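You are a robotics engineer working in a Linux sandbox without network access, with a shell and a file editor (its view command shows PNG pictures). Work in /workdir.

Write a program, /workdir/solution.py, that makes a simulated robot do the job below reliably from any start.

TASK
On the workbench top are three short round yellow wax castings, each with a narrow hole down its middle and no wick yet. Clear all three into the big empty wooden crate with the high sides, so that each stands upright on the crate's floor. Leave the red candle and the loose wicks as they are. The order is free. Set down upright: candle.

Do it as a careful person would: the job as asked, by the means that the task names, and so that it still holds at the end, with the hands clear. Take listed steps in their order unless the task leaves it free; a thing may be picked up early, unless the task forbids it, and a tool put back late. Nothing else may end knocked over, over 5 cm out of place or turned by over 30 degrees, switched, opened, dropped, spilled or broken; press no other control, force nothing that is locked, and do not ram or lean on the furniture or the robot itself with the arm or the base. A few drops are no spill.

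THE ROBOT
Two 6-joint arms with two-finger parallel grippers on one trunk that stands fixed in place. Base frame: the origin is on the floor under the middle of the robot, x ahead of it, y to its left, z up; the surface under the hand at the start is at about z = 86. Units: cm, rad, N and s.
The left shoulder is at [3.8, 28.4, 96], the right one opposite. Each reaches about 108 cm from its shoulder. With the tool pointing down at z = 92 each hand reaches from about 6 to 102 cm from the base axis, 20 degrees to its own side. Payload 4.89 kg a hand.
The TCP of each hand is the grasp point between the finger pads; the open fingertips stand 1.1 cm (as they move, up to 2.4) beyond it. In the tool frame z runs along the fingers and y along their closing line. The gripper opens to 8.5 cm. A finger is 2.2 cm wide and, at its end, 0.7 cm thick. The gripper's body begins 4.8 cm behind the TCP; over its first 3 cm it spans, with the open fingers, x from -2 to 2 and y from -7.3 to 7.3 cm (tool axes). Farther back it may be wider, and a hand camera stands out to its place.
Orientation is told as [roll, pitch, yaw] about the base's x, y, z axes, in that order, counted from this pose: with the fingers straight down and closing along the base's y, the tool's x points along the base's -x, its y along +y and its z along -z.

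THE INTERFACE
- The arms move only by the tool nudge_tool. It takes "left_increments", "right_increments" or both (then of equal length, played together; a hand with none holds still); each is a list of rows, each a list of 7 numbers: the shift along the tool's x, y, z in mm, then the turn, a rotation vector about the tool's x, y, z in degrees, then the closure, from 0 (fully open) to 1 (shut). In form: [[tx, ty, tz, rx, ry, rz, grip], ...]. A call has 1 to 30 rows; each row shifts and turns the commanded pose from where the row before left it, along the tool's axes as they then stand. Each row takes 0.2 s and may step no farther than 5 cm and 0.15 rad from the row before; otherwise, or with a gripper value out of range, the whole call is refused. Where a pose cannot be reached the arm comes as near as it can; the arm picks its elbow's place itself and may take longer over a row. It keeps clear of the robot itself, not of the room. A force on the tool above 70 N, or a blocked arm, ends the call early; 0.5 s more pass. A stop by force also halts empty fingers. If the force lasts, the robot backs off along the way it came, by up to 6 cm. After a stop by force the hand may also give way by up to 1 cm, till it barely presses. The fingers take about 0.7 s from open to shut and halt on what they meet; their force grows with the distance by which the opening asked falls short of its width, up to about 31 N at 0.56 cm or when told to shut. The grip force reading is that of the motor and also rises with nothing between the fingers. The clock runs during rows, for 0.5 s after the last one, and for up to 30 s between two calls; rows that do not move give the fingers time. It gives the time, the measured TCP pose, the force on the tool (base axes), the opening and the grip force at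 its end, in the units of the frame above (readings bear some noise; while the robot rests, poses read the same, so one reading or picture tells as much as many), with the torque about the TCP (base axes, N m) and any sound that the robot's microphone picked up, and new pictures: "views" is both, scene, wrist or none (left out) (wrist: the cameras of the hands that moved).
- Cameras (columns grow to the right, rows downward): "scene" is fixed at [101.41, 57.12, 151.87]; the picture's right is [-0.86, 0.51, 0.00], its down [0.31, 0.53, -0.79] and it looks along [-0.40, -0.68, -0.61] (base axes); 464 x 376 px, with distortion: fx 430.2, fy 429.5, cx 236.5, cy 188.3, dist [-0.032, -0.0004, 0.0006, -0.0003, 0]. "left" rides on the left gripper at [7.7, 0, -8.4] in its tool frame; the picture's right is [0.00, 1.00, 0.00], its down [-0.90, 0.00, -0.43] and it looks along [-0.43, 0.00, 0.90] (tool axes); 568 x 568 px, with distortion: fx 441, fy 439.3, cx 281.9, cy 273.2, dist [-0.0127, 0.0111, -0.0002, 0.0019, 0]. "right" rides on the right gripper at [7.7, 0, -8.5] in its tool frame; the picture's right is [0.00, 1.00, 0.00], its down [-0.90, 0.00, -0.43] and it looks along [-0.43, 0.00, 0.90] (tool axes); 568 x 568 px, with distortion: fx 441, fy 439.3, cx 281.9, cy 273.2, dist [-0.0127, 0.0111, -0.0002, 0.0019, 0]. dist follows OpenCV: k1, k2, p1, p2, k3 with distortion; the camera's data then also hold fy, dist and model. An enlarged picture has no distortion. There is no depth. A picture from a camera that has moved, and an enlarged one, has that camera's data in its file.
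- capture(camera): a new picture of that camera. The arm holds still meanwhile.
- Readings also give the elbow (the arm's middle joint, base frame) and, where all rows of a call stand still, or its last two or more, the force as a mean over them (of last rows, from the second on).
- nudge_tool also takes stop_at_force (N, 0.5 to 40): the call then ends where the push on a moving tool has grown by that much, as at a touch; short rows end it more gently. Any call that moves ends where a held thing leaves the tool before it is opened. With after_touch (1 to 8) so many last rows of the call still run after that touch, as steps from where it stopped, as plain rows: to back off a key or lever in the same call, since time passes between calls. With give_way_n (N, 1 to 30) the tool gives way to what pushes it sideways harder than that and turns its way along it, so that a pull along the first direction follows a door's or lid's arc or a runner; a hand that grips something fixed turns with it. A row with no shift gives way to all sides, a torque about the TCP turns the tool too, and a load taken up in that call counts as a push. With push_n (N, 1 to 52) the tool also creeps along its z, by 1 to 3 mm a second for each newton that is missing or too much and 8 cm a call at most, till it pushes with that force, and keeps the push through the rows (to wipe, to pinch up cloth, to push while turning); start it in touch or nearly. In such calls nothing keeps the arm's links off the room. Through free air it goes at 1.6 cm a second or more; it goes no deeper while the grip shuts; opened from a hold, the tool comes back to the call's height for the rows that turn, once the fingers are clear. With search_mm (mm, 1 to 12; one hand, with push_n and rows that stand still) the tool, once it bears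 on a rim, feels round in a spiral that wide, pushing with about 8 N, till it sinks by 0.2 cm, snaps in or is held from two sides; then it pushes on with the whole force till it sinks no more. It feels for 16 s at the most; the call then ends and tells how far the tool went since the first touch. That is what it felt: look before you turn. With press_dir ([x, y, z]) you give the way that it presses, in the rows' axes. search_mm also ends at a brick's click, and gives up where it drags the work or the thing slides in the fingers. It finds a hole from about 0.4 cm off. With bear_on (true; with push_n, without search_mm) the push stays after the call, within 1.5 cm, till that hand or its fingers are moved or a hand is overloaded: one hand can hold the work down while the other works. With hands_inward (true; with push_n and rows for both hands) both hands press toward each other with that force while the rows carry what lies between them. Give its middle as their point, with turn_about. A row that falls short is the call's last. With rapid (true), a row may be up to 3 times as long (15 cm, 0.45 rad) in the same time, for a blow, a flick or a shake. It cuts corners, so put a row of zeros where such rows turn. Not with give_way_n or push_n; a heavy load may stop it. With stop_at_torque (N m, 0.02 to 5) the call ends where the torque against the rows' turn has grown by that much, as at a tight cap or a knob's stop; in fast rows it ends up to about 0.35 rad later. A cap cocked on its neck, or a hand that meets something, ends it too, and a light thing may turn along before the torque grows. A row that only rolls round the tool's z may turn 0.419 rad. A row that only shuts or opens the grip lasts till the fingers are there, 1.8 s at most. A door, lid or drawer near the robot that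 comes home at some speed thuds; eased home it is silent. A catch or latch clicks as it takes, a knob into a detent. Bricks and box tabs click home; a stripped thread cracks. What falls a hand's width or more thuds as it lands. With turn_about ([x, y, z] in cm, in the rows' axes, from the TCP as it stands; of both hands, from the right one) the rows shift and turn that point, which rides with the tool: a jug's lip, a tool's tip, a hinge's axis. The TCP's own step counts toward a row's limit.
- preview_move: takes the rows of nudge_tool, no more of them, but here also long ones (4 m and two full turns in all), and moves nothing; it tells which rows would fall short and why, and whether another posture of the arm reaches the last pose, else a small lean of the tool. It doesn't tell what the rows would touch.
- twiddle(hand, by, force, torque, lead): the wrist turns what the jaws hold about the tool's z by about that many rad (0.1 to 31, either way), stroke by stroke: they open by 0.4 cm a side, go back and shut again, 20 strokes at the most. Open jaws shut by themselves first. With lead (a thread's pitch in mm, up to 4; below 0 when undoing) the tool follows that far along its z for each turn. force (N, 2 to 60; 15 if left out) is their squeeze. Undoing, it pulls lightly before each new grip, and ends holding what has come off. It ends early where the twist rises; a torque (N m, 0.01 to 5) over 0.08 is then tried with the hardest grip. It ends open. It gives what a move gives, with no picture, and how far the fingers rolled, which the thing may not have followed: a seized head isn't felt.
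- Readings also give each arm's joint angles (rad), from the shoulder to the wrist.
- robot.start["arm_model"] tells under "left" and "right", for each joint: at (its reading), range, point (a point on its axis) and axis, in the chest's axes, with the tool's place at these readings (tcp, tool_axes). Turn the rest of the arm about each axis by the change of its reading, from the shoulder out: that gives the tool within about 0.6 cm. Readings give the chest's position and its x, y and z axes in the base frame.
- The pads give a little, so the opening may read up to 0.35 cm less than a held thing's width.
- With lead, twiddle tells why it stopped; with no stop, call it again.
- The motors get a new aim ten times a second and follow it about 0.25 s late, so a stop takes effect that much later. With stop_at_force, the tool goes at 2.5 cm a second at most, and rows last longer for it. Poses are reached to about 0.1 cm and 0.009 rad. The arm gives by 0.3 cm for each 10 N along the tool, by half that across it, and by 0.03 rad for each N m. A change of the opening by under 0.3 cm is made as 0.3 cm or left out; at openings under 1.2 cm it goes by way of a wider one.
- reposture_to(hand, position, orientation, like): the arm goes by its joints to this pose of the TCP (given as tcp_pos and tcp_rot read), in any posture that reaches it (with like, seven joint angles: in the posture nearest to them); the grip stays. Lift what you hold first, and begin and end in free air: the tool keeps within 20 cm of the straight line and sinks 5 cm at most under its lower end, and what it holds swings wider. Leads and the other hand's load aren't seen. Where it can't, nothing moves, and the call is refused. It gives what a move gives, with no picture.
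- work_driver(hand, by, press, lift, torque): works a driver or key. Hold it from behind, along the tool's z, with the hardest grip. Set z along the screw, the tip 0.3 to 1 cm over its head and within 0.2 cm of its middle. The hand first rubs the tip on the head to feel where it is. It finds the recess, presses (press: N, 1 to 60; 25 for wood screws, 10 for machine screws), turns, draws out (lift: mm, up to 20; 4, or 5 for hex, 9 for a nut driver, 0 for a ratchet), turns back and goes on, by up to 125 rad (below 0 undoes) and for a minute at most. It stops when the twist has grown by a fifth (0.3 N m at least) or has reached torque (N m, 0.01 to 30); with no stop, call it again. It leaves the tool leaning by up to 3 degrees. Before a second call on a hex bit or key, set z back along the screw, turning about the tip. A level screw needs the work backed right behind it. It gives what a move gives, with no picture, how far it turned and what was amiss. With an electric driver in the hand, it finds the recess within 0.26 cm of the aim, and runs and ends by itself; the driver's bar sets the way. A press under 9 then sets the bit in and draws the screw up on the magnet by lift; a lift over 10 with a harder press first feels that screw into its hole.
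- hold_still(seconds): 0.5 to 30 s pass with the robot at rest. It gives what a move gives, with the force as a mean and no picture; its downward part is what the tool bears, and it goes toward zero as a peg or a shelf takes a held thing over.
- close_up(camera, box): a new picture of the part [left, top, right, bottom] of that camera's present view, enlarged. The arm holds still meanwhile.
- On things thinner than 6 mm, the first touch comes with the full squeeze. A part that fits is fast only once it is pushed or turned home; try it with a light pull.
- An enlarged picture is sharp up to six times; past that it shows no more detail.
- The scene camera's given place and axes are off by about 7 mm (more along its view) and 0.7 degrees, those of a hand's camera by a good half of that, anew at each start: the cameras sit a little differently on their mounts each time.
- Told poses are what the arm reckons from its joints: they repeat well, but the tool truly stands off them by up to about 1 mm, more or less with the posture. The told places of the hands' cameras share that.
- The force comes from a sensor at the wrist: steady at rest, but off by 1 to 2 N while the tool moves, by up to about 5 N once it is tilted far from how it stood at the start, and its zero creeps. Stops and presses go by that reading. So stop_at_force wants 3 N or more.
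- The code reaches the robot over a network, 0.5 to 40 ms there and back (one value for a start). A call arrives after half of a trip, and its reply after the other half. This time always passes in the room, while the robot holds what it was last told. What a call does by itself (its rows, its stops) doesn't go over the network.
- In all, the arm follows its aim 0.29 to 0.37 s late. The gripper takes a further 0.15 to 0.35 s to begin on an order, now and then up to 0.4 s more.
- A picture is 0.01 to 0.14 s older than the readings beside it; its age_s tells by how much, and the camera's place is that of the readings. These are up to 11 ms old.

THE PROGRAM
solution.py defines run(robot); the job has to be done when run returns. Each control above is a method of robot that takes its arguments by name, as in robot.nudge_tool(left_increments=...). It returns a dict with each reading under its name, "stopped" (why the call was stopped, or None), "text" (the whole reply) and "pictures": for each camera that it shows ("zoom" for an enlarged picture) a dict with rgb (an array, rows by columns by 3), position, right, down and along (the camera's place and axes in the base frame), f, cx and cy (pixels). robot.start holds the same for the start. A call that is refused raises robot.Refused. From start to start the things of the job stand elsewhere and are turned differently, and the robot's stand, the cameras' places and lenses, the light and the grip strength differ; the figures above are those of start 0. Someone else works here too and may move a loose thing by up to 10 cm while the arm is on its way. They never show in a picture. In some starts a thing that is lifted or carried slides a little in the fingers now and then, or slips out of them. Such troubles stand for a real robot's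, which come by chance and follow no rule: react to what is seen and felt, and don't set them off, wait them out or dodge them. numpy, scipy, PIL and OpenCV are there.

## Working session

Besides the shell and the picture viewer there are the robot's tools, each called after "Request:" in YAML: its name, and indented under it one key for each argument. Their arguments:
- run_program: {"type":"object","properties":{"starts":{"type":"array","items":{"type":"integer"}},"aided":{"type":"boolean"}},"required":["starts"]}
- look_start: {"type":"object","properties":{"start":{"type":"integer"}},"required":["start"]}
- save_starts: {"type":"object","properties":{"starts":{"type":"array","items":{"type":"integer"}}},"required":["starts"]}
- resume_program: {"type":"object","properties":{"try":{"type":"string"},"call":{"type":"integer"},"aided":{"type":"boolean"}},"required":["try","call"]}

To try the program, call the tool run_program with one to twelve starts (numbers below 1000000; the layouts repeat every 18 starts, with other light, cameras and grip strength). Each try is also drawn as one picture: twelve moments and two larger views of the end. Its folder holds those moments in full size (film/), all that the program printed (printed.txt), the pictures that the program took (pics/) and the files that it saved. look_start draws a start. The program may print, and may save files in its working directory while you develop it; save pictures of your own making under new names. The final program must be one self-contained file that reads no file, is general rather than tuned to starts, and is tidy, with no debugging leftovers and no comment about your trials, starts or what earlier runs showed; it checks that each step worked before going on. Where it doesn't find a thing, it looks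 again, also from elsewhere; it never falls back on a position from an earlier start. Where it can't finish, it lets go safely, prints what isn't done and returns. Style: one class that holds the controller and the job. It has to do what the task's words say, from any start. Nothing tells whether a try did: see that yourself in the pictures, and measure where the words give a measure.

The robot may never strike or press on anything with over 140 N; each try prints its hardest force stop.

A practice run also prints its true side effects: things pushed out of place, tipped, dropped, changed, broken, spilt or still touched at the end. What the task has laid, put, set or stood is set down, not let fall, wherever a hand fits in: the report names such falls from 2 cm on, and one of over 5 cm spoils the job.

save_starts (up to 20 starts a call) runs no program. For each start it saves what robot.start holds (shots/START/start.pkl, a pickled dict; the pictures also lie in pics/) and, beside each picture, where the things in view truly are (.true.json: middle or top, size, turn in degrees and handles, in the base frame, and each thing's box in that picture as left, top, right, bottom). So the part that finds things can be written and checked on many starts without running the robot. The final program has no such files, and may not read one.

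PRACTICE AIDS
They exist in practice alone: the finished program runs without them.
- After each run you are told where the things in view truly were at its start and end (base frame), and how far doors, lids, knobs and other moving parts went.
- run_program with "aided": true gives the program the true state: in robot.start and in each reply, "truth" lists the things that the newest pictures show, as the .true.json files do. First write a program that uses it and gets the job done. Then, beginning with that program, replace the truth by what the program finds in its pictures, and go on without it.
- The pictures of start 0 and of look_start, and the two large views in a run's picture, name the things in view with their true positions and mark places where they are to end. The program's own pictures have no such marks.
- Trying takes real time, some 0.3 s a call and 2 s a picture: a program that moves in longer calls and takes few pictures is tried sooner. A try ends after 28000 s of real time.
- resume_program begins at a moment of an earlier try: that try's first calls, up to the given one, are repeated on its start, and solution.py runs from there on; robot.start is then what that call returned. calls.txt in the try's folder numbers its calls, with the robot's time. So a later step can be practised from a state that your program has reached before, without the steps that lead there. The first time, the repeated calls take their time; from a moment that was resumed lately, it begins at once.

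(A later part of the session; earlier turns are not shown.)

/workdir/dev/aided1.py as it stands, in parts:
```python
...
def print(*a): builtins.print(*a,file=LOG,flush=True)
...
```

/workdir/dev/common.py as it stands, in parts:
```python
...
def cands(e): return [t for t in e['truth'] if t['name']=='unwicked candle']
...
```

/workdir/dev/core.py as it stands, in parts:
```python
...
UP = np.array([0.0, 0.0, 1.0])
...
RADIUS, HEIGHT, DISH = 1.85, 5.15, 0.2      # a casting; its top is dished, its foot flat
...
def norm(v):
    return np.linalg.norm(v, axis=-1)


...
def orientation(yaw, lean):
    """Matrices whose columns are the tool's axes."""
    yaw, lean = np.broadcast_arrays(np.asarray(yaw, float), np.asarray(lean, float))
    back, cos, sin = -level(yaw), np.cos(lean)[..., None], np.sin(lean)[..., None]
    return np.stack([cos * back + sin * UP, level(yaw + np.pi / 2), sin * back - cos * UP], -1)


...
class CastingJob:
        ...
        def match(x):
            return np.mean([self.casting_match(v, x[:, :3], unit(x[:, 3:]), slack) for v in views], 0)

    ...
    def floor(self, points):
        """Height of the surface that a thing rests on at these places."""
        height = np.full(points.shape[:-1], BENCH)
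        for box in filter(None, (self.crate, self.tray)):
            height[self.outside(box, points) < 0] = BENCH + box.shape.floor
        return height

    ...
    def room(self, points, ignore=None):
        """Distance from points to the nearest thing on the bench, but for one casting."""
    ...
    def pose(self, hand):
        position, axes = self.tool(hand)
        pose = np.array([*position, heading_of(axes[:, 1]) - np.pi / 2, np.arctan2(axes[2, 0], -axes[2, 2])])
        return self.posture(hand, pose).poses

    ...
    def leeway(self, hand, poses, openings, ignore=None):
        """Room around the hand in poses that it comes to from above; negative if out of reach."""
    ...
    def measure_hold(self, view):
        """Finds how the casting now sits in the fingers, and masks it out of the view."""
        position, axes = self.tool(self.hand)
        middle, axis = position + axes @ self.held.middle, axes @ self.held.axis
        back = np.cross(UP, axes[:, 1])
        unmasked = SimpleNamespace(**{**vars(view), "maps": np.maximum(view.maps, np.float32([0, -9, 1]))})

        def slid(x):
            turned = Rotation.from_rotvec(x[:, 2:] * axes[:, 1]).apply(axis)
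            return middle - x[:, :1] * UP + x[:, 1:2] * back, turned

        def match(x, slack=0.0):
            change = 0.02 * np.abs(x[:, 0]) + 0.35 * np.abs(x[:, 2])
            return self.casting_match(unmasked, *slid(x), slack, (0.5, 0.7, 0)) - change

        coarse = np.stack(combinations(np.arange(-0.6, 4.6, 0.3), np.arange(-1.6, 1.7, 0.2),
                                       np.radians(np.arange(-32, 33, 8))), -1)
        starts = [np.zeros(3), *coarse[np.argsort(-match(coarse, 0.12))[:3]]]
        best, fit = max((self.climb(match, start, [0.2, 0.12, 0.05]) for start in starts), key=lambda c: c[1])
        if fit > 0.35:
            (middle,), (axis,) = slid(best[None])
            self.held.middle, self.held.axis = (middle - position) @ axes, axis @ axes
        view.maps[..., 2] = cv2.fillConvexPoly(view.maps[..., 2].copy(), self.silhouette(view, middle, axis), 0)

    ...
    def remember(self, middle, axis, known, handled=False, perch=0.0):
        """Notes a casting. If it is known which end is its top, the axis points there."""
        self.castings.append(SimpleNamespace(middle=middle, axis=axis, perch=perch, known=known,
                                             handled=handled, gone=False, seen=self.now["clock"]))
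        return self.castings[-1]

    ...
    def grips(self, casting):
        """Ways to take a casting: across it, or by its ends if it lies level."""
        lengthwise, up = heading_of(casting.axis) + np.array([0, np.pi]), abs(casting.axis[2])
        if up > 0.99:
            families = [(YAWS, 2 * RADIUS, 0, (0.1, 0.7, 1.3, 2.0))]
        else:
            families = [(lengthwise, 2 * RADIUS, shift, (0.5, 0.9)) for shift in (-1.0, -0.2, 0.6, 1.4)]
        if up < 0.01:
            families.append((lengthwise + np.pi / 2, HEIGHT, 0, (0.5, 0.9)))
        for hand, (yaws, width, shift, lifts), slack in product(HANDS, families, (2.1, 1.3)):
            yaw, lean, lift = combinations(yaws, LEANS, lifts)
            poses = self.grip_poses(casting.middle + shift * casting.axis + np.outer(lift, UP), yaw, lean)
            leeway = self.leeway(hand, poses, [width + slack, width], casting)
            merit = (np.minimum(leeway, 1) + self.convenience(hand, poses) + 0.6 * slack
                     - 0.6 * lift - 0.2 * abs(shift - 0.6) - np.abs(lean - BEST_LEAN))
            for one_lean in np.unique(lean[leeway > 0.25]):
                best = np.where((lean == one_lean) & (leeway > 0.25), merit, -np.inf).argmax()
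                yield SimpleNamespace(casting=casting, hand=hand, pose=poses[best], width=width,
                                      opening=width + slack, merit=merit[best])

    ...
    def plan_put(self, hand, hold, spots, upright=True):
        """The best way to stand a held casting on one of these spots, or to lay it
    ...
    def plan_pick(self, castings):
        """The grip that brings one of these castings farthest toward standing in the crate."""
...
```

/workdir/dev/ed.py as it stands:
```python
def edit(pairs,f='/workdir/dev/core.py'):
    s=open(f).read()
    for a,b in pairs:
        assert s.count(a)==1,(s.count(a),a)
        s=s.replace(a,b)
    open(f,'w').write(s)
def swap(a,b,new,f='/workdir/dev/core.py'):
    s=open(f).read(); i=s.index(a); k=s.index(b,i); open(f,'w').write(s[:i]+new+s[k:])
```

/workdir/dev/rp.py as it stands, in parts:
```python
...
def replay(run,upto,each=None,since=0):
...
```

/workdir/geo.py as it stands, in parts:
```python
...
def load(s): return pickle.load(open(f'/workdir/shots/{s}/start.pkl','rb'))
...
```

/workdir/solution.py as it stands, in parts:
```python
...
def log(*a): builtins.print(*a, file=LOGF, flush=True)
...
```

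Request:
run_program:
  starts: [16,32,5,30]
  aided: true

```text
start 16: the program ran to its end; ended at 136 s after 86 calls; force stops 0; side effects: none; picture: runs/014_start16/film.png
truly, at the start (base frame, cm): unwicked candle middle [86.8, -2.0, 89.0], turned -90.0 degrees; wax crate top [34.9, -17.0, 86.3], turned 94.0 degrees; unwicked candle middle [86.4, -7.6, 89.0], turned -59.0 degrees; unwicked candle middle [87.3, -15.7, 89.0], turned -94.0 degrees; nail middle [57.7, 0.8, 90.2], turned -90.0 degrees; nail middle [63.3, 0.8, 90.2], turned -90.0 degrees; first mould cavity middle [57.7, 0.8, 87.1], slid to -0.0 (shut 0.0, open 0.0); silicone candle mould middle [60.5, -2.0, 89.4], turned -90.0 degrees; nail middle [57.7, -4.8, 90.2], turned -90.0 degrees; kitchen scale tare button middle [54.1, -50.0, 87.9], slid to -0.0 (shut 0.0, open 0.2); kitchen scale middle [63.0, -45.0, 86.9], turned -93.0 degrees; third mould cavity middle [63.3, 0.8, 87.1], slid to -0.0 (shut 0.0, open 0.0); nail middle [63.3, -4.8, 90.2], turned -90.0 degrees; wicked tealight cup middle [56.9, -22.3, 87.3], turned -90.0 degrees; enamel saucepan middle [65.6, 44.5, 90.4], turned 52.0 degrees; wicked tealight cup middle [63.1, -22.3, 87.3], turned -90.0 degrees
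truly, at the end (base frame, cm): unwicked candle middle [32.3, -9.3, 89.0], turned -21.0 degrees; wax crate top [34.9, -17.0, 86.3], turned 94.0 degrees; unwicked candle middle [32.6, -22.6, 89.0], turned 37.0 degrees; unwicked candle middle [38.6, -16.9, 89.0], turned 33.0 degrees; enamel saucepan middle [65.6, 44.5, 90.4], turned 52.0 degrees; wax crate middle [34.9, -17.0, 89.5], turned 94.0 degrees; nail middle [57.7, -4.8, 90.2], turned -90.0 degrees; thermometer unit key middle [79.4, 27.5, 87.1], slid to -0.0 (shut 0.0, open 0.1); probe thermometer middle [72.5, 27.8, 86.6], turned 167.0 degrees; wicked tealight cup middle [56.5, -16.5, 87.3], turned -90.0 degrees; wicked tealight cup middle [56.9, -22.3, 87.3], turned -90.0 degrees; thermometer on-off key middle [78.6, 24.1, 87.1], slid to -0.0 (shut 0.0, open 0.1); battery cap middle [77.1, 23.2, 87.0], turned 167.0 degrees; second mould cavity middle [57.7, -4.8, 87.1], slid to -0.0 (shut 0.0, open 0.0); nail middle [63.3, -4.8, 90.2], turned -90.0 degrees; silicone candle mould middle [60.5, -2.0, 89.4], turned -90.0 degrees
truly, parts that move: first mould cavity slides from 0 (shut) to 0 (open) mm: -0 at the start, -0 to -0 on the way, -0 at the end; kitchen scale tare button slides from 0 (shut) to 2 (open) mm: -0 at the start, -0 to -0 on the way, -0 at the end; third mould cavity slides from 0 (shut) to 0 (open) mm: -0 at the start, -0 to -0 on the way, -0 at the end; second mould cavity slides from 0 (shut) to 0 (open) mm: -0 at the start, -0 to -0 on the way, -0 at the end; fourth mould cavity slides from 0 (shut) to 0 (open) mm: -0 at the start, -0 to -0 on the way, -0 at the end; lighter trigger slides from 0 (shut) to 5 (open) mm: -0 at the start, -0 to -0 on the way, -0 at the end; dial turns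 from 0 (shut) to 355 (open) degrees: 0 at the start, 0 to 0 on the way, 0 at the end; thermometer unit key slides from 0 (shut) to 1 (open) mm: -0 at the start, -0 to -0 on the way, -0 at the end
All three castings stand upright in the crate.

start 32: the program ran to its end; ended at 117 s after 74 calls; force stops 0; side effects: none; picture: runs/014_start32/film.png
truly, at the start (base frame, cm): unwicked candle middle [86.8, 3.0, 89.0], turned -90.0 degrees; wax crate top [36.2, -4.8, 86.3], turned 79.0 degrees; unwicked candle middle [86.4, -2.6, 89.0], turned -59.0 degrees; unwicked candle middle [86.0, -8.2, 89.0], turned -28.0 degrees; nail middle [57.7, 5.8, 90.2], turned -90.0 degrees; nail middle [63.3, 5.8, 90.2], turned -90.0 degrees; first mould cavity middle [57.7, 5.8, 87.1], slid to -0.0 (shut 0.0, open 0.0); silicone candle mould middle [60.5, 3.0, 89.4], turned -90.0 degrees; nail middle [57.7, 0.2, 90.2], turned -90.0 degrees; nail middle [63.3, 0.2, 90.2], turned -90.0 degrees; wicked tealight cup middle [56.9, -17.3, 87.3], turned -90.0 degrees; kitchen scale tare button middle [54.1, -45.0, 87.9], slid to -0.0 (shut 0.0, open 0.2); enamel saucepan middle [65.6, 49.5, 90.4], turned 52.0 degrees; wicked tealight cup middle [63.1, -17.3, 87.3], turned -90.0 degrees; wicked tealight cup middle [56.5, -11.5, 87.3], turned -90.0 degrees; kitchen scale middle [63.0, -40.0, 86.9], turned -93.0 degrees
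truly, at the end (base frame, cm): unwicked candle middle [39.9, 2.8, 89.0], turned 25.0 degrees; wax crate top [36.2, -4.8, 86.3], turned 79.0 degrees; unwicked candle middle [34.7, -3.1, 89.0], turned -89.0 degrees; unwicked candle middle [32.7, -12.7, 89.0], turned -87.0 degrees; wax crate middle [36.2, -4.8, 89.5], turned 79.0 degrees; kitchen scale middle [63.0, -40.0, 86.9], turned -93.0 degrees; kitchen scale tare button middle [54.1, -45.0, 87.9], slid to -0.0 (shut 0.0, open 0.2); nail middle [57.7, 0.2, 90.2], turned -90.0 degrees; candle dish middle [88.0, -42.0, 86.8], turned -90.0 degrees; lighter trigger middle [82.8, -25.0, 88.4], slid to -0.0 (shut 0.0, open 0.5); long gas lighter middle [84.5, -25.0, 87.0], turned -90.0 degrees; wicked tealight cup middle [56.5, -11.5, 87.3], turned -90.0 degrees; nail middle [57.7, 5.8, 90.2], turned -90.0 degrees; wicked tealight cup middle [56.9, -17.3, 87.3], turned -90.0 degrees; second mould cavity middle [57.7, 0.2, 87.1], slid to -0.0 (shut 0.0, open 0.0); candle snuffer middle [89.7, -31.5, 87.7], turned -90.0 degrees
truly, parts that move: first mould cavity slides from 0 (shut) to 0 (open) mm: -0 at the start, -0 to -0 on the way, -0 at the end; kitchen scale tare button slides from 0 (shut) to 2 (open) mm: -0 at the start, -0 to -0 on the way, -0 at the end; lighter trigger slides from 0 (shut) to 5 (open) mm: -0 at the start, -0 to -0 on the way, -0 at the end; second mould cavity slides from 0 (shut) to 0 (open) mm: -0 at the start, -0 to -0 on the way, -0 at the end; fourth mould cavity slides from 0 (shut) to 0 (open) mm: -0 at the start, -0 to -0 on the way, -0 at the end; third mould cavity slides from 0 (shut) to 0 (open) mm: -0 at the start, -0 to -0 on the way, -0 at the end
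All three castings stand upright in the crate.

start 5: the program ran to its end; ended at 154 s after 98 calls; force stops 0; side effects: none; picture: runs/014_start5/film.png
truly, at the start (base frame, cm): unwicked candle middle [81.8, 3.0, 89.0], turned -90.0 degrees; wax crate top [32.2, -14.6, 86.3], turned -95.0 degrees; unwicked candle middle [81.4, -2.6, 89.0], turned -59.0 degrees; unwicked candle middle [82.5, -11.8, 89.0], turned 3.0 degrees; kitchen scale middle [58.0, -40.0, 86.9], turned -93.0 degrees; wicked tealight cup middle [58.1, -17.3, 87.3], turned -90.0 degrees; nail middle [52.7, 5.8, 90.2], turned -90.0 degrees; long gas lighter middle [79.5, -25.0, 87.0], turned -90.0 degrees; lighter trigger middle [77.8, -25.0, 88.4], slid to -0.0 (shut 0.0, open 0.5); wicked tealight cup middle [51.9, -17.3, 87.3], turned -90.0 degrees; nail middle [52.7, 0.2, 90.2], turned -90.0 degrees; nail middle [58.3, 5.8, 90.2], turned -90.0 degrees; kitchen scale tare button middle [49.1, -45.1, 87.9], slid to -0.0 (shut 0.0, open 0.2); silicone candle mould middle [55.5, 3.0, 89.4], turned -90.0 degrees; nail middle [58.3, 0.2, 90.2], turned -90.0 degrees; wicked tealight cup middle [57.7, -11.5, 87.3], turned -90.0 degrees
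truly, at the end (base frame, cm): unwicked candle middle [29.7, -14.1, 89.0], turned 17.0 degrees; wax crate top [32.2, -14.6, 86.3], turned -95.0 degrees; unwicked candle middle [29.9, -5.4, 89.0], turned 20.0 degrees; unwicked candle middle [33.2, -22.7, 89.0], turned -88.0 degrees; wax crate middle [32.2, -14.6, 89.5], turned -95.0 degrees; kitchen scale middle [58.0, -40.0, 86.9], turned -93.0 degrees; candle dish middle [83.0, -42.0, 86.8], turned -90.0 degrees; kitchen scale tare button middle [49.1, -45.1, 87.9], slid to -0.0 (shut 0.0, open 0.2); nail middle [52.7, 0.2, 90.2], turned -90.0 degrees; lighter trigger middle [77.8, -25.0, 88.4], slid to -0.0 (shut 0.0, open 0.5); long gas lighter middle [79.5, -25.0, 87.0], turned -90.0 degrees; candle snuffer middle [84.7, -31.5, 87.7], turned -90.0 degrees; wicked tealight cup middle [51.5, -11.5, 87.3], turned -90.0 degrees; wicked tealight cup middle [51.9, -17.3, 87.3], turned -90.0 degrees; nail middle [52.7, 5.8, 90.2], turned -90.0 degrees; second mould cavity middle [52.7, 0.2, 87.1], slid to -0.0 (shut 0.0, open 0.0)
truly, parts that move: lighter trigger slides from 0 (shut) to 5 (open) mm: -0 at the start, -0 to -0 on the way, -0 at the end; kitchen scale tare button slides from 0 (shut) to 2 (open) mm: -0 at the start, -0 to -0 on the way, -0 at the end; first mould cavity slides from 0 (shut) to 0 (open) mm: -0 at the start, -0 to -0 on the way, -0 at the end; second mould cavity slides from 0 (shut) to 0 (open) mm: -0 at the start, -0 to -0 on the way, -0 at the end; third mould cavity slides from 0 (shut) to 0 (open) mm: -0 at the start, -0 to -0 on the way, -0 at the end; fourth mould cavity slides from 0 (shut) to 0 (open) mm: -0 at the start, -0 to -0 on the way, -0 at the end; dial turns from 0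 (shut) to 355 (open) degrees: 0 at the start, 0 to 0 on the way, 0 at the end
Looking again: the casting slipped out of the fingers.
All three castings stand upright in the crate.

start 30: the program ran to its end; ended at 102 s after 65 calls; force stops 0; side effects: none; picture: runs/014_start30/film.png
truly, at the start (base frame, cm): unwicked candle middle [91.8, 13.0, 89.0], turned -90.0 degrees; wax crate top [41.8, 0.6, 86.3], turned 87.0 degrees; unwicked candle middle [91.4, 7.4, 89.0], turned -59.0 degrees; unwicked candle middle [92.8, -2.0, 89.0], turned -81.0 degrees; nail middle [62.7, 15.8, 90.2], turned -90.0 degrees; nail middle [62.7, 10.2, 90.2], turned -90.0 degrees; nail middle [68.3, 15.8, 90.2], turned -90.0 degrees; first mould cavity middle [62.7, 15.8, 87.1], slid to -0.0 (shut 0.0, open 0.0); silicone candle mould middle [65.5, 13.0, 89.4], turned -90.0 degrees; wicked tealight cup middle [61.9, -7.3, 87.3], turned -90.0 degrees; nail middle [68.3, 10.2, 90.2], turned -90.0 degrees; kitchen scale tare button middle [59.1, -35.1, 87.9], slid to -0.0 (shut 0.0, open 0.2); wicked tealight cup middle [68.1, -7.3, 87.3], turned -90.0 degrees; kitchen scale middle [68.0, -30.0, 86.9], turned -93.0 degrees; wicked tealight cup middle [61.5, -1.5, 87.3], turned -90.0 degrees; wax crate middle [41.8, 0.6, 89.5], turned 87.0 degrees
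truly, at the end (base frame, cm): unwicked candle middle [39.5, -7.2, 89.0], turned -130.0 degrees; wax crate top [41.8, 0.6, 86.3], turned 87.0 degrees; unwicked candle middle [39.8, 2.5, 89.0], turned -119.0 degrees; unwicked candle middle [43.9, 8.3, 89.0], turned -133.0 degrees; wax crate middle [41.8, 0.6, 89.5], turned 87.0 degrees; kitchen scale tare button middle [59.1, -35.1, 87.9], slid to -0.0 (shut 0.0, open 0.2); kitchen scale middle [68.0, -30.0, 86.9], turned -93.0 degrees; nail middle [62.7, 10.2, 90.2], turned -90.0 degrees; nail middle [62.7, 15.8, 90.2], turned -90.0 degrees; wicked tealight cup middle [61.5, -1.5, 87.3], turned -90.0 degrees; silicone candle mould middle [65.5, 13.0, 89.4], turned -90.0 degrees; nail middle [68.3, 10.2, 90.2], turned -90.0 degrees; wicked tealight cup middle [61.9, -7.3, 87.3], turned -90.0 degrees; nail middle [68.3, 15.8, 90.2], turned -90.0 degrees; wicked tealight cup middle [67.7, -1.5, 87.3], turned -90.0 degrees; candle dish middle [93.0, -32.0, 86.8], turned -90.0 degrees
truly, parts that move: first mould cavity slides from 0 (shut) to 0 (open) mm: -0 at the start, -0 to -0 on the way, -0 at the end; kitchen scale tare button slides from 0 (shut) to 2 (open) mm: -0 at the start, -0 to -0 on the way, -0 at the end; second mould cavity slides from 0 (shut) to 0 (open) mm: -0 at the start, -0 to -0 on the way, -0 at the end; fourth mould cavity slides from 0 (shut) to 0 (open) mm: -0 at the start, -0 to -0 on the way, -0 at the end; lighter trigger slides from 0 (shut) to 5 (open) mm: -0 at the start, -0 to -0 on the way, -0 at the end
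All three castings stand upright in the crate.
```

```bash
cd /workdir/dev && cat > hold.py <<'E'
# per delivery: true position of the held casting relative to the TCP vs measured
from rp import *
for d in sorted(glob.glob('/workdir/runs/'+sys.argv[1])):
    L=pickle.load(open(d+'/log.pkl','rb')); out=[]
    for line in open(d+'/log.txt'):
        if line.startswith('PICK'): out.append('\n   P%s'%re.search(r', ([\d.]+), [-\d.]+, [-\d.]+\]',line)[1])
        if line.startswith('PRINT Look'): out.append('!'+line[21:40])
        m=re.match(r' LOOK (\d+)',line); h=re.search(r"'held', (\[.*?\]), (\[.*?\])",line)
        if m and h:
            e=L[int(m[1])]; tcp=np.array(e['read'][e['cam']+'_tcp_pos']); R=Rotation.from_euler('xyz',e['read'][e['cam']+'_tcp_rot']).as_matrix()@orientation(0,0)
            est=tcp+R@eval(h[1]); T=min(cands(e),key=lambda t:norm(t['centre']-est)) if e['truth'] and cands(e) else None
            out.append('%.1f(%s)'%(tcp[2]-est[2],'%.1f %d°'%(tcp[2]-T['centre'][2],T['tilt']) if T else '-'))
    print(d[14:],' '.join(out))
E
python3 hold.py '014_*'; python3 hold.py '013_*'
```

```text
014_start16 
   P89.4 0.4(0.4 0°) 0.6(0.5 6°) 0.6(0.8 10°) 
   P90.0 1.1(1.1 0°) 1.1(1.1 0°) 1.2(1.1 0°) 
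   P90.6 
   P89.4 0.5(0.5 0°) 1.3(1.4 2°) 1.5(1.6 3°)
014_start30 
   P90.0 0.9(1.0 0°) 0.9(1.0 0°) 0.9(1.0 0°) 
   P89.4 0.3(0.5 0°) 0.1(0.4 10°) 0.2(0.4 7°) 
   P90.6 1.4(1.6 0°) 1.5(1.6 0°) 1.3(1.6 5°)
014_start32 
   P89.4 0.6(0.5 0°) 0.8(0.8 8°) 0.8(0.7 7°) 
   P89.4 0.4(0.4 0°) 0.6(0.6 14°) 0.7(0.6 6°) 
   P90.1 
   P89.4 0.5(0.5 1°) 0.7(0.4 0°) 0.5(0.5 5°)
014_start5 
   P90.0 !the casting slipped 
   P89.4 0.1(0.5 0°) 0.3(0.4 15°) 0.5(0.4 15°) 
   P90.0 1.0(1.1 1°) 1.4(1.8 7°) 3.2(1.8 7°) 
   P90.6 1.6(1.7 0°) 1.6(2.1 8°) 1.4(2.1 3°)
013_start24 
   P90.2 1.2(1.3 1°) 1.1(1.3 1°) 1.1(1.2 0°) 
   P90.2 1.0(1.2 1°) 1.2(1.2 1°) 1.0(1.2 0°) 
   P90.2 1.1(1.2 0°) 1.0(1.2 0°) 1.3(1.2 5°)
013_start28 
   P90.2 1.4(1.3 0°) 1.3(1.4 0°) 1.3(1.4 4°) 
   P90.3 1.5(1.3 0°) 1.4(1.3 0°) 1.4(1.3 0°) 
   P90.7 1.7(1.6 0°) 1.7(1.7 6°) 1.7(1.8 6°)
013_start29 
   P90.3 1.2(1.3 0°) 1.2(1.2 1°) 1.2(1.3 0°) 
   P90.2 1.0(1.2 0°) 1.1(1.2 0°) 1.1(1.2 0°) 
   P90.7 1.6(1.8 0°) 1.5(1.8 0°) 1.3(1.8 0°)
013_start30 
   P90.2 1.3(1.3 0°) 1.3(1.3 0°) 1.2(1.3 0°) 
   P90.2 
   P90.7 1.9(1.8 0°) 1.5(1.8 5°) 1.3(1.8 5°) !a casting is missin 
   P90.2 1.0(1.3 0°) 1.2(1.3 5°) 1.1(1.3 4°)
013_start31 
   P90.2 1.2(1.2 0°) 1.4(1.3 6°) 1.5(1.7 9°) 
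   P90.2 1.3(1.2 0°) 1.3(2.1 8°) 1.6(2.1 8°) 
   P90.2 1.4(1.2 0°) 1.0(1.2 4°) 1.4(1.2 4°)
013_start32 
   P90.3 !the casting slipped 
   P90.2 1.2(1.1 1°) 1.5(1.4 7°) 1.4(1.6 9°) 
   P90.2 
   P90.2 1.1(1.2 0°) 1.2(1.3 4°) 1.2(1.3 4°) 
   P90.2 4.3(4.4 1°) 4.3(4.4 0°) 
   P90.2 1.4(1.2 0°) 1.4(1.3 6°) 1.4(1.3 6°)
013_start33 
   P90.2 1.5(1.3 0°) 1.5(1.3 1°) 1.3(1.3 0°) 
   P90.2 
   P90.2 1.2(1.2 0°) 1.4(1.2 1°) 1.3(1.2 0°) 
   P90.2 1.3(1.3 0°) 1.2(1.2 1°) 1.1(1.2 0°)
```

```bash
cd /workdir/dev && python3 - <<'E'
from ed import *
edit([("(0.1, 0.7, 1.3, 2.0)","(0.5, 1.0, 1.5, 2.0)"),("np.arange(-0.6, 4.6, 0.3)","np.arange(-0.6, 4.3, 0.3)")])
E
cat > t23.py <<'E'
from rp import *
import warnings; warnings.simplefilter('error')
for run in ('008_start0','008_start16'):
    j=replay(run,2); base=list(j.castings); print(run,[np.round(c.middle,1).tolist() for c in base], np.round(j.tray.pose,1))
    tgt=max(base,key=lambda c:c.middle[0]); others=[c for c in base if c is not tgt]
    for dx in (10,7.5,5,2.5,0,-5,-10):
        row=''
        for dy in (10,7.5,5,2.5,0,-2.5,-5,-7.5,-10):
            p=tgt.middle+[dx,dy,0]; p[2]=j.floor(p[None])[0]+HEIGHT/2; j.castings=list(others)
            if np.hypot(dx,dy)>10.1 or j.room(p[None]-[0,0,1.6])[0]<RADIUS-.1: row+='   .  '; continue
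            c=j.remember(p,UP,True); g=j.plan_pick([c]); row+=' %s%3d '%(g.hand[0],np.degrees(g.pose[4])) if g else ' NONE '
        print('%5.1f'%(tgt.middle[0]+dx),row)
hold=NS(middle=np.array([-.5,0,1.2]),axis=np.array([.5,0,-.86]),width=3.7,opening=5.8,origin=np.zeros(2))
print(j.plan_put('left',hold,np.zeros((0,2))), j.leeway('left',np.array([[200.,0,100,0,0]]),[5.]))
E
time python3 t23.py
```

```text
008_start0 [[96.8, 8.1, 89.0], [96.5, 2.5, 89.0], [95.4, -4.8, 89.0]] [94.3  1.2  1.5]
106.8    .     .     .     .   NONE    .     .     .     .  
104.3    .     .   l 45  l 45  l 45  l 50  NONE    .     .  
101.8    .   l 29  l 29    .     .     .     .     .     .  
 99.3    .   NONE    .     .     .     .     .     .     .  
 96.8    .     .     .     .   l 25    .     .     .     .  
 91.8    .     .     .     .   l 14  l 20  l 29  l 29    .  
 86.8    .     .     .     .     .     .     .     .     .  
008_start16 [[86.5, -7.5, 89.0], [86.9, -1.9, 89.0]] [84.3 -8.6  1.5]
 96.9    .     .     .     .   r 29    .     .     .     .  
 94.4    .     .   r 29  r 29  r 29  r 29  r 29    .     .  
 91.9    .   r 45  r 29    .     .     .     .     .     .  
 89.4    .   r 40    .     .     .     .     .     .     .  
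 86.9    .     .     .     .   r 29    .     .     .   r 29 
 81.9    .   r 29    .     .   r 29  r 29  r 29  r 29    .  
 76.9    .     .     .     .     .     .     .     .     .  
None [-1.]Exception ignored in: <_io.FileIO name='/workdir/runs/008_start0/log.pkl' mode='rb' closefd=True>
Traceback (most recent call last):
  File "/workdir/dev/rp.py", line 5, in replay
    L=pickle.load(open(f'/workdir/runs/{run}/log.pkl','rb')); j=job('start%d'%(int(run.split('start')[1])%18)); j.L=L
ResourceWarning: unclosed file <_io.BufferedReader name='/workdir/runs/008_start0/log.pkl'>
Exception ignored in: <_io.FileIO name='/workdir/shots/0/start.pkl' mode='rb' closefd=True>
Traceback (most recent call last):
  File "/workdir/dev/t3.py", line 6, in job
    st=int(n.split('start')[1]); S=pickle.load(open(f'/workdir/shots/{st}/start.pkl','rb')); return CastingJob(NS(start=S))
ResourceWarning: unclosed file <_io.BufferedReader name='/workdir/shots/0/start.pkl'>
Exception ignored in: <_io.FileIO name='/workdir/runs/008_start0/log.txt' mode='rb' closefd=True>
Traceback (most recent call last):
  File "/workdir/dev/rp.py", line 13, in replay
    if i>upto: break
ResourceWarning: unclosed file <_io.TextIOWrapper name='/workdir/runs/008_start0/log.txt' mode='r' encoding='UTF-8'>
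Exception ignored in: <_io.FileIO name='/workdir/runs/008_start16/log.pkl' mode='rb' closefd=True>
Traceback (most recent call last):
  File "/workdir/dev/rp.py", line 5, in replay
    L=pickle.load(open(f'/workdir/runs/{run}/log.pkl','rb')); j=job('start%d'%(int(run.split('start')[1])%18)); j.L=L
ResourceWarning: unclosed file <_io.BufferedReader name='/workdir/runs/008_start16/log.pkl'>
Exception ignored in: <_io.FileIO name='/workdir/shots/16/start.pkl' mode='rb' closefd=True>
Traceback (most recent call last):
  File "/workdir/dev/t3.py", line 6, in job
    st=int(n.split('start')[1]); S=pickle.load(open(f'/workdir/shots/{st}/start.pkl','rb')); return CastingJob(NS(start=S))
ResourceWarning: unclosed file <_io.BufferedReader name='/workdir/shots/16/start.pkl'>
Exception ignored in: <_io.FileIO name='/workdir/runs/008_start16/log.txt' mode='rb' closefd=True>
Traceback (most recent call last):
  File "/workdir/dev/rp.py", line 13, in replay
    if i>upto: break
ResourceWarning: unclosed file <_io.TextIOWrapper name='/workdir/runs/008_start16/log.txt' mode='r' encoding='UTF-8'>

real	0m9.655s
user	0m9.167s
sys	0m0.843s
```

```bash
cd /workdir/dev && awk 'length>108{print FILENAME":"FNR": "$0}' core.py; python3 - <<'E'
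import ast,re
src=open('/workdir/dev/core.py').read(); t=ast.parse(src)
names=[n.name for n in ast.walk(t) if isinstance(n,(ast.FunctionDef,))]+[x.id for n in t.body if isinstance(n,ast.Assign) for tt in n.targets for x in ast.walk(tt) if isinstance(x,ast.Name)]+['suppress','product','Rotation','ndimage']
print([n for n in names if len(re.findall(r'\b'+n+r'\b',src))<2])
print([a for a in set(re.findall(r'self\.(\w+)',src)) if len(re.findall(r'\b'+a+r'\b',src))<2])
E
sed -n '/def pick/,$p' core.py
```

```text
core.py:324:         return cv2.convexHull(np.stack(self.project(view, (points + 0.3 * normals)[0]), -1).astype(np.int32))
core.py:509:         pose = np.array([*position, heading_of(axes[:, 1]) - np.pi / 2, np.arctan2(axes[2, 0], -axes[2, 2])])
core.py:540:         return np.min([place[..., 0] - TRUNK, ACROSS - place[..., 1], norm(place - ELBOW) - ELBOW_RADIUS], 0)
core.py:737:         best, fit = max((self.climb(match, start, [0.2, 0.12, 0.05]) for start in starts), key=lambda c: c[1])
core.py:741:         view.maps[..., 2] = cv2.fillConvexPoly(view.maps[..., 2].copy(), self.silhouette(view, middle, axis), 0)
core.py:761:             twins = [new for new in found if norm(new.middle - old.middle) < 2 and stands(new) == stands(old)]
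core.py:830:         starts = product((0, 1.5), (casting.axis, UP, unit(UP + casting.axis), unit(UP - 0.99 * casting.axis)))
core.py:862:         effort = 0.4 * (hand != self.hand) + 0.08 * np.abs(move[:, 3]) + 0.04 * np.minimum(norm(move[:, :2]), 6)
core.py:917:         spot, option, yaw = combinations(np.flatnonzero(gap > 0.8), np.flatnonzero(misfit < 0.22), YAWS[::2])
core.py:1017:         """Lowers the held casting from above this pose until it bears, lets go, and looks whether it stays."""
core.py:1044:         return bool(casting.handled and casting.known and casting.axis[2] > 0.99 and self.in_crate(casting.middle))
['__init__']
[]
    def pick(self, grip):
        """Comes down on a casting in stages, looking at each, and grips it if it has stayed put."""
        casting = grip.casting
        self.work_with(grip.hand)
        self.rise()
        self.jaws(grip.opening)
        planned, grip.pose = casting.middle, self.posture(grip.hand, grip.pose).poses
        hover = raised(grip.pose, 11.5)
        hover[:3] += 13 * np.sin(grip.pose[4]) * level(grip.pose[3])
        self.travel(self.aloft(grip.hand, hover))
        for height in (RISE - 1, 0, None):
            self.look()
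            shift = casting.middle - planned
            planned, grip.pose[:3] = casting.middle, grip.pose[:3] + shift
            leeway = self.leeway(grip.hand, grip.pose[None], [grip.opening], casting)
            if casting.gone or norm(shift) > 1 or leeway < 0.1:
                self.rise()
                if casting.gone and len(self.castings) < COUNT:
                    self.look_down(planned, 34)
                return
            if height:
                self.travel(raised(grip.pose, height))
            elif height == 0 and self.follow([grip.pose], 1.0, stop_at_force=6):
                raise Trouble("the fingers met something on the way down")
        grip.pose = self.pose(grip.hand)
        self.jaws(0)
        if abs(self.now[grip.hand + "_opening"] - grip.width) > 0.5:
            self.jaws(grip.opening)
            raise Trouble("the fingers did not close on the casting")
        self.held, self.trim = self.hold_of(grip), 0.0
        self.castings = [other for other in self.castings if other is not casting]

    def plan_delivery(self, destinations):
        for spots, upright in destinations:
            pose = self.plan_put(self.hand, self.held, spots, upright)
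            if pose is not None:
                return pose
        raise Trouble("no free place for the casting was found")

    def take_to(self, destinations):
        """Carries the held casting to the first destination with room, looks, and sets it down."""
        self.travel(self.aloft(self.hand, self.plan_delivery(destinations)))
        self.look()
        pose = self.plan_delivery(destinations)
        self.travel(self.aloft(self.hand, pose))
        self.set_down(pose)

    def deliver(self, grip):
        """Lifts the held casting and takes it to its place, or back if it has slid to the fingertips."""
        self.rise()
        self.look()
        middle, _ = self.carried(self.held, grip.pose)
        if grip.pose[2] - middle[2] > 3.3 and self.regrips < 3:
            self.regrips += 1
            self.set_down(raised(grip.pose, grip.casting.middle[2] - middle[2]))
        else:
            self.take_to(self.destinations())

    def set_down(self, pose):
        """Lowers the held casting from above this pose until it bears, lets go, and looks whether it stays."""
        pose = self.posture(self.hand, pose).poses
        for _ in range(3):
            heights = np.minimum([RISE, 1.5, -3.5], self.pose(self.hand)[2] - pose[2])
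            touched = self.follow(raised(pose, heights), np.array([0.5, 0.5, 0.3]), stop_at_force=4)
            self.look()
            middle, axis = self.carried(self.held, self.pose(self.hand))
            if touched and middle[2] - half_height(axis) - self.floor(middle[None])[0] < 1.2:
                break
        else:
            raise Trouble("the casting did not come to rest on the floor")
        hold, self.held = self.held, None
        self.jaws(hold.opening)
        axis = np.sign(axis[2]) * UP if abs(axis[2]) > 0.5 else unit(axis * [1, 1, 0])
        middle[2] = self.floor(middle[None])[0] + half_height(axis)
        casting = self.remember(middle, axis, known=hold.stood, handled=True)
        self.rise()
        self.look()
        if casting.gone:
            self.upset = True
            raise Trouble("the casting did not stay as it was set down")
        if sum(map(self.cleared, self.castings)) > self.progress:
            self.progress += 1
            self.setbacks = self.regrips = 0

    def cleared(self, casting):
        """Whether a casting has been set down upright in the crate."""
        return bool(casting.handled and casting.known and casting.axis[2] > 0.99 and self.in_crate(casting.middle))

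    def step(self):
        """Does the next thing that needs doing; tells whether the job is done."""
        loose = [casting for casting in self.castings if not self.cleared(casting)]
        if self.held:
            self.take_to(list(product((self.held.origin[None], self.bench_spots()), (True, False))))
        elif not self.surveyed:
            self.survey()
        elif len(self.castings) - len(loose) >= COUNT:
            return self.confirm()
        elif not loose:
            raise Trouble("a casting is missing")
        elif any(not casting.known for casting in loose):
            self.inspect(next(casting for casting in loose if not casting.known))
        elif grip := self.plan_pick(loose):
            self.pick(grip)
            if self.held:
                self.deliver(grip)
        else:
            print("Looking closer: no safe grip was found.")
            self.setbacks, self.trim = self.setbacks + 1, min(self.trim + 0.35, 1.75)
            self.inspect(loose[self.setbacks % len(loose)])
        return False

    def confirm(self):
        """Makes sure from above, with the hands clear, that all castings stand in the crate."""
        began = self.now["clock"]
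        nearer = [(casting.middle, 34) for casting in self.castings if self.cleared(casting)]
        for place, distance in [(self.crate.pose, 44), *nearer]:
            self.look_down(place, distance)
            if sum(self.cleared(c) and c.seen > began for c in self.castings) >= COUNT:
                return True
        raise Trouble("not all castings were seen standing in the crate")

    def let_go(self):
        """Leaves a held casting on the first thing under it and takes the hand away."""
        if self.held:
            pose = self.pose(self.hand)
            self.follow([raised(pose, BENCH + 2.6 - pose[2])], 0.4, stop_at_force=4)
            opening, self.held = self.held.opening, None
            self.jaws(opening)
        if self.hand:
            self.rise()

    def run(self):
        for _ in range(STEPS):
            try:
                if self.step():
                    print("All three castings stand upright in the crate.")
                    return
            except (Trouble, self.robot.Refused) as trouble:
                print(f"Looking again: {trouble}.")
                self.surveyed = False
                self.setbacks += 1
            if self.setbacks > PATIENCE:
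                break
        with suppress(Trouble, self.robot.Refused):
            self.let_go()
        cleared = sum(map(self.cleared, self.castings))
        print(f"Not done: {cleared} of the {COUNT} castings were set upright in the crate, "
              "and the job could not be finished and confirmed.")


def run(robot):
    CastingJob(robot).run()
```

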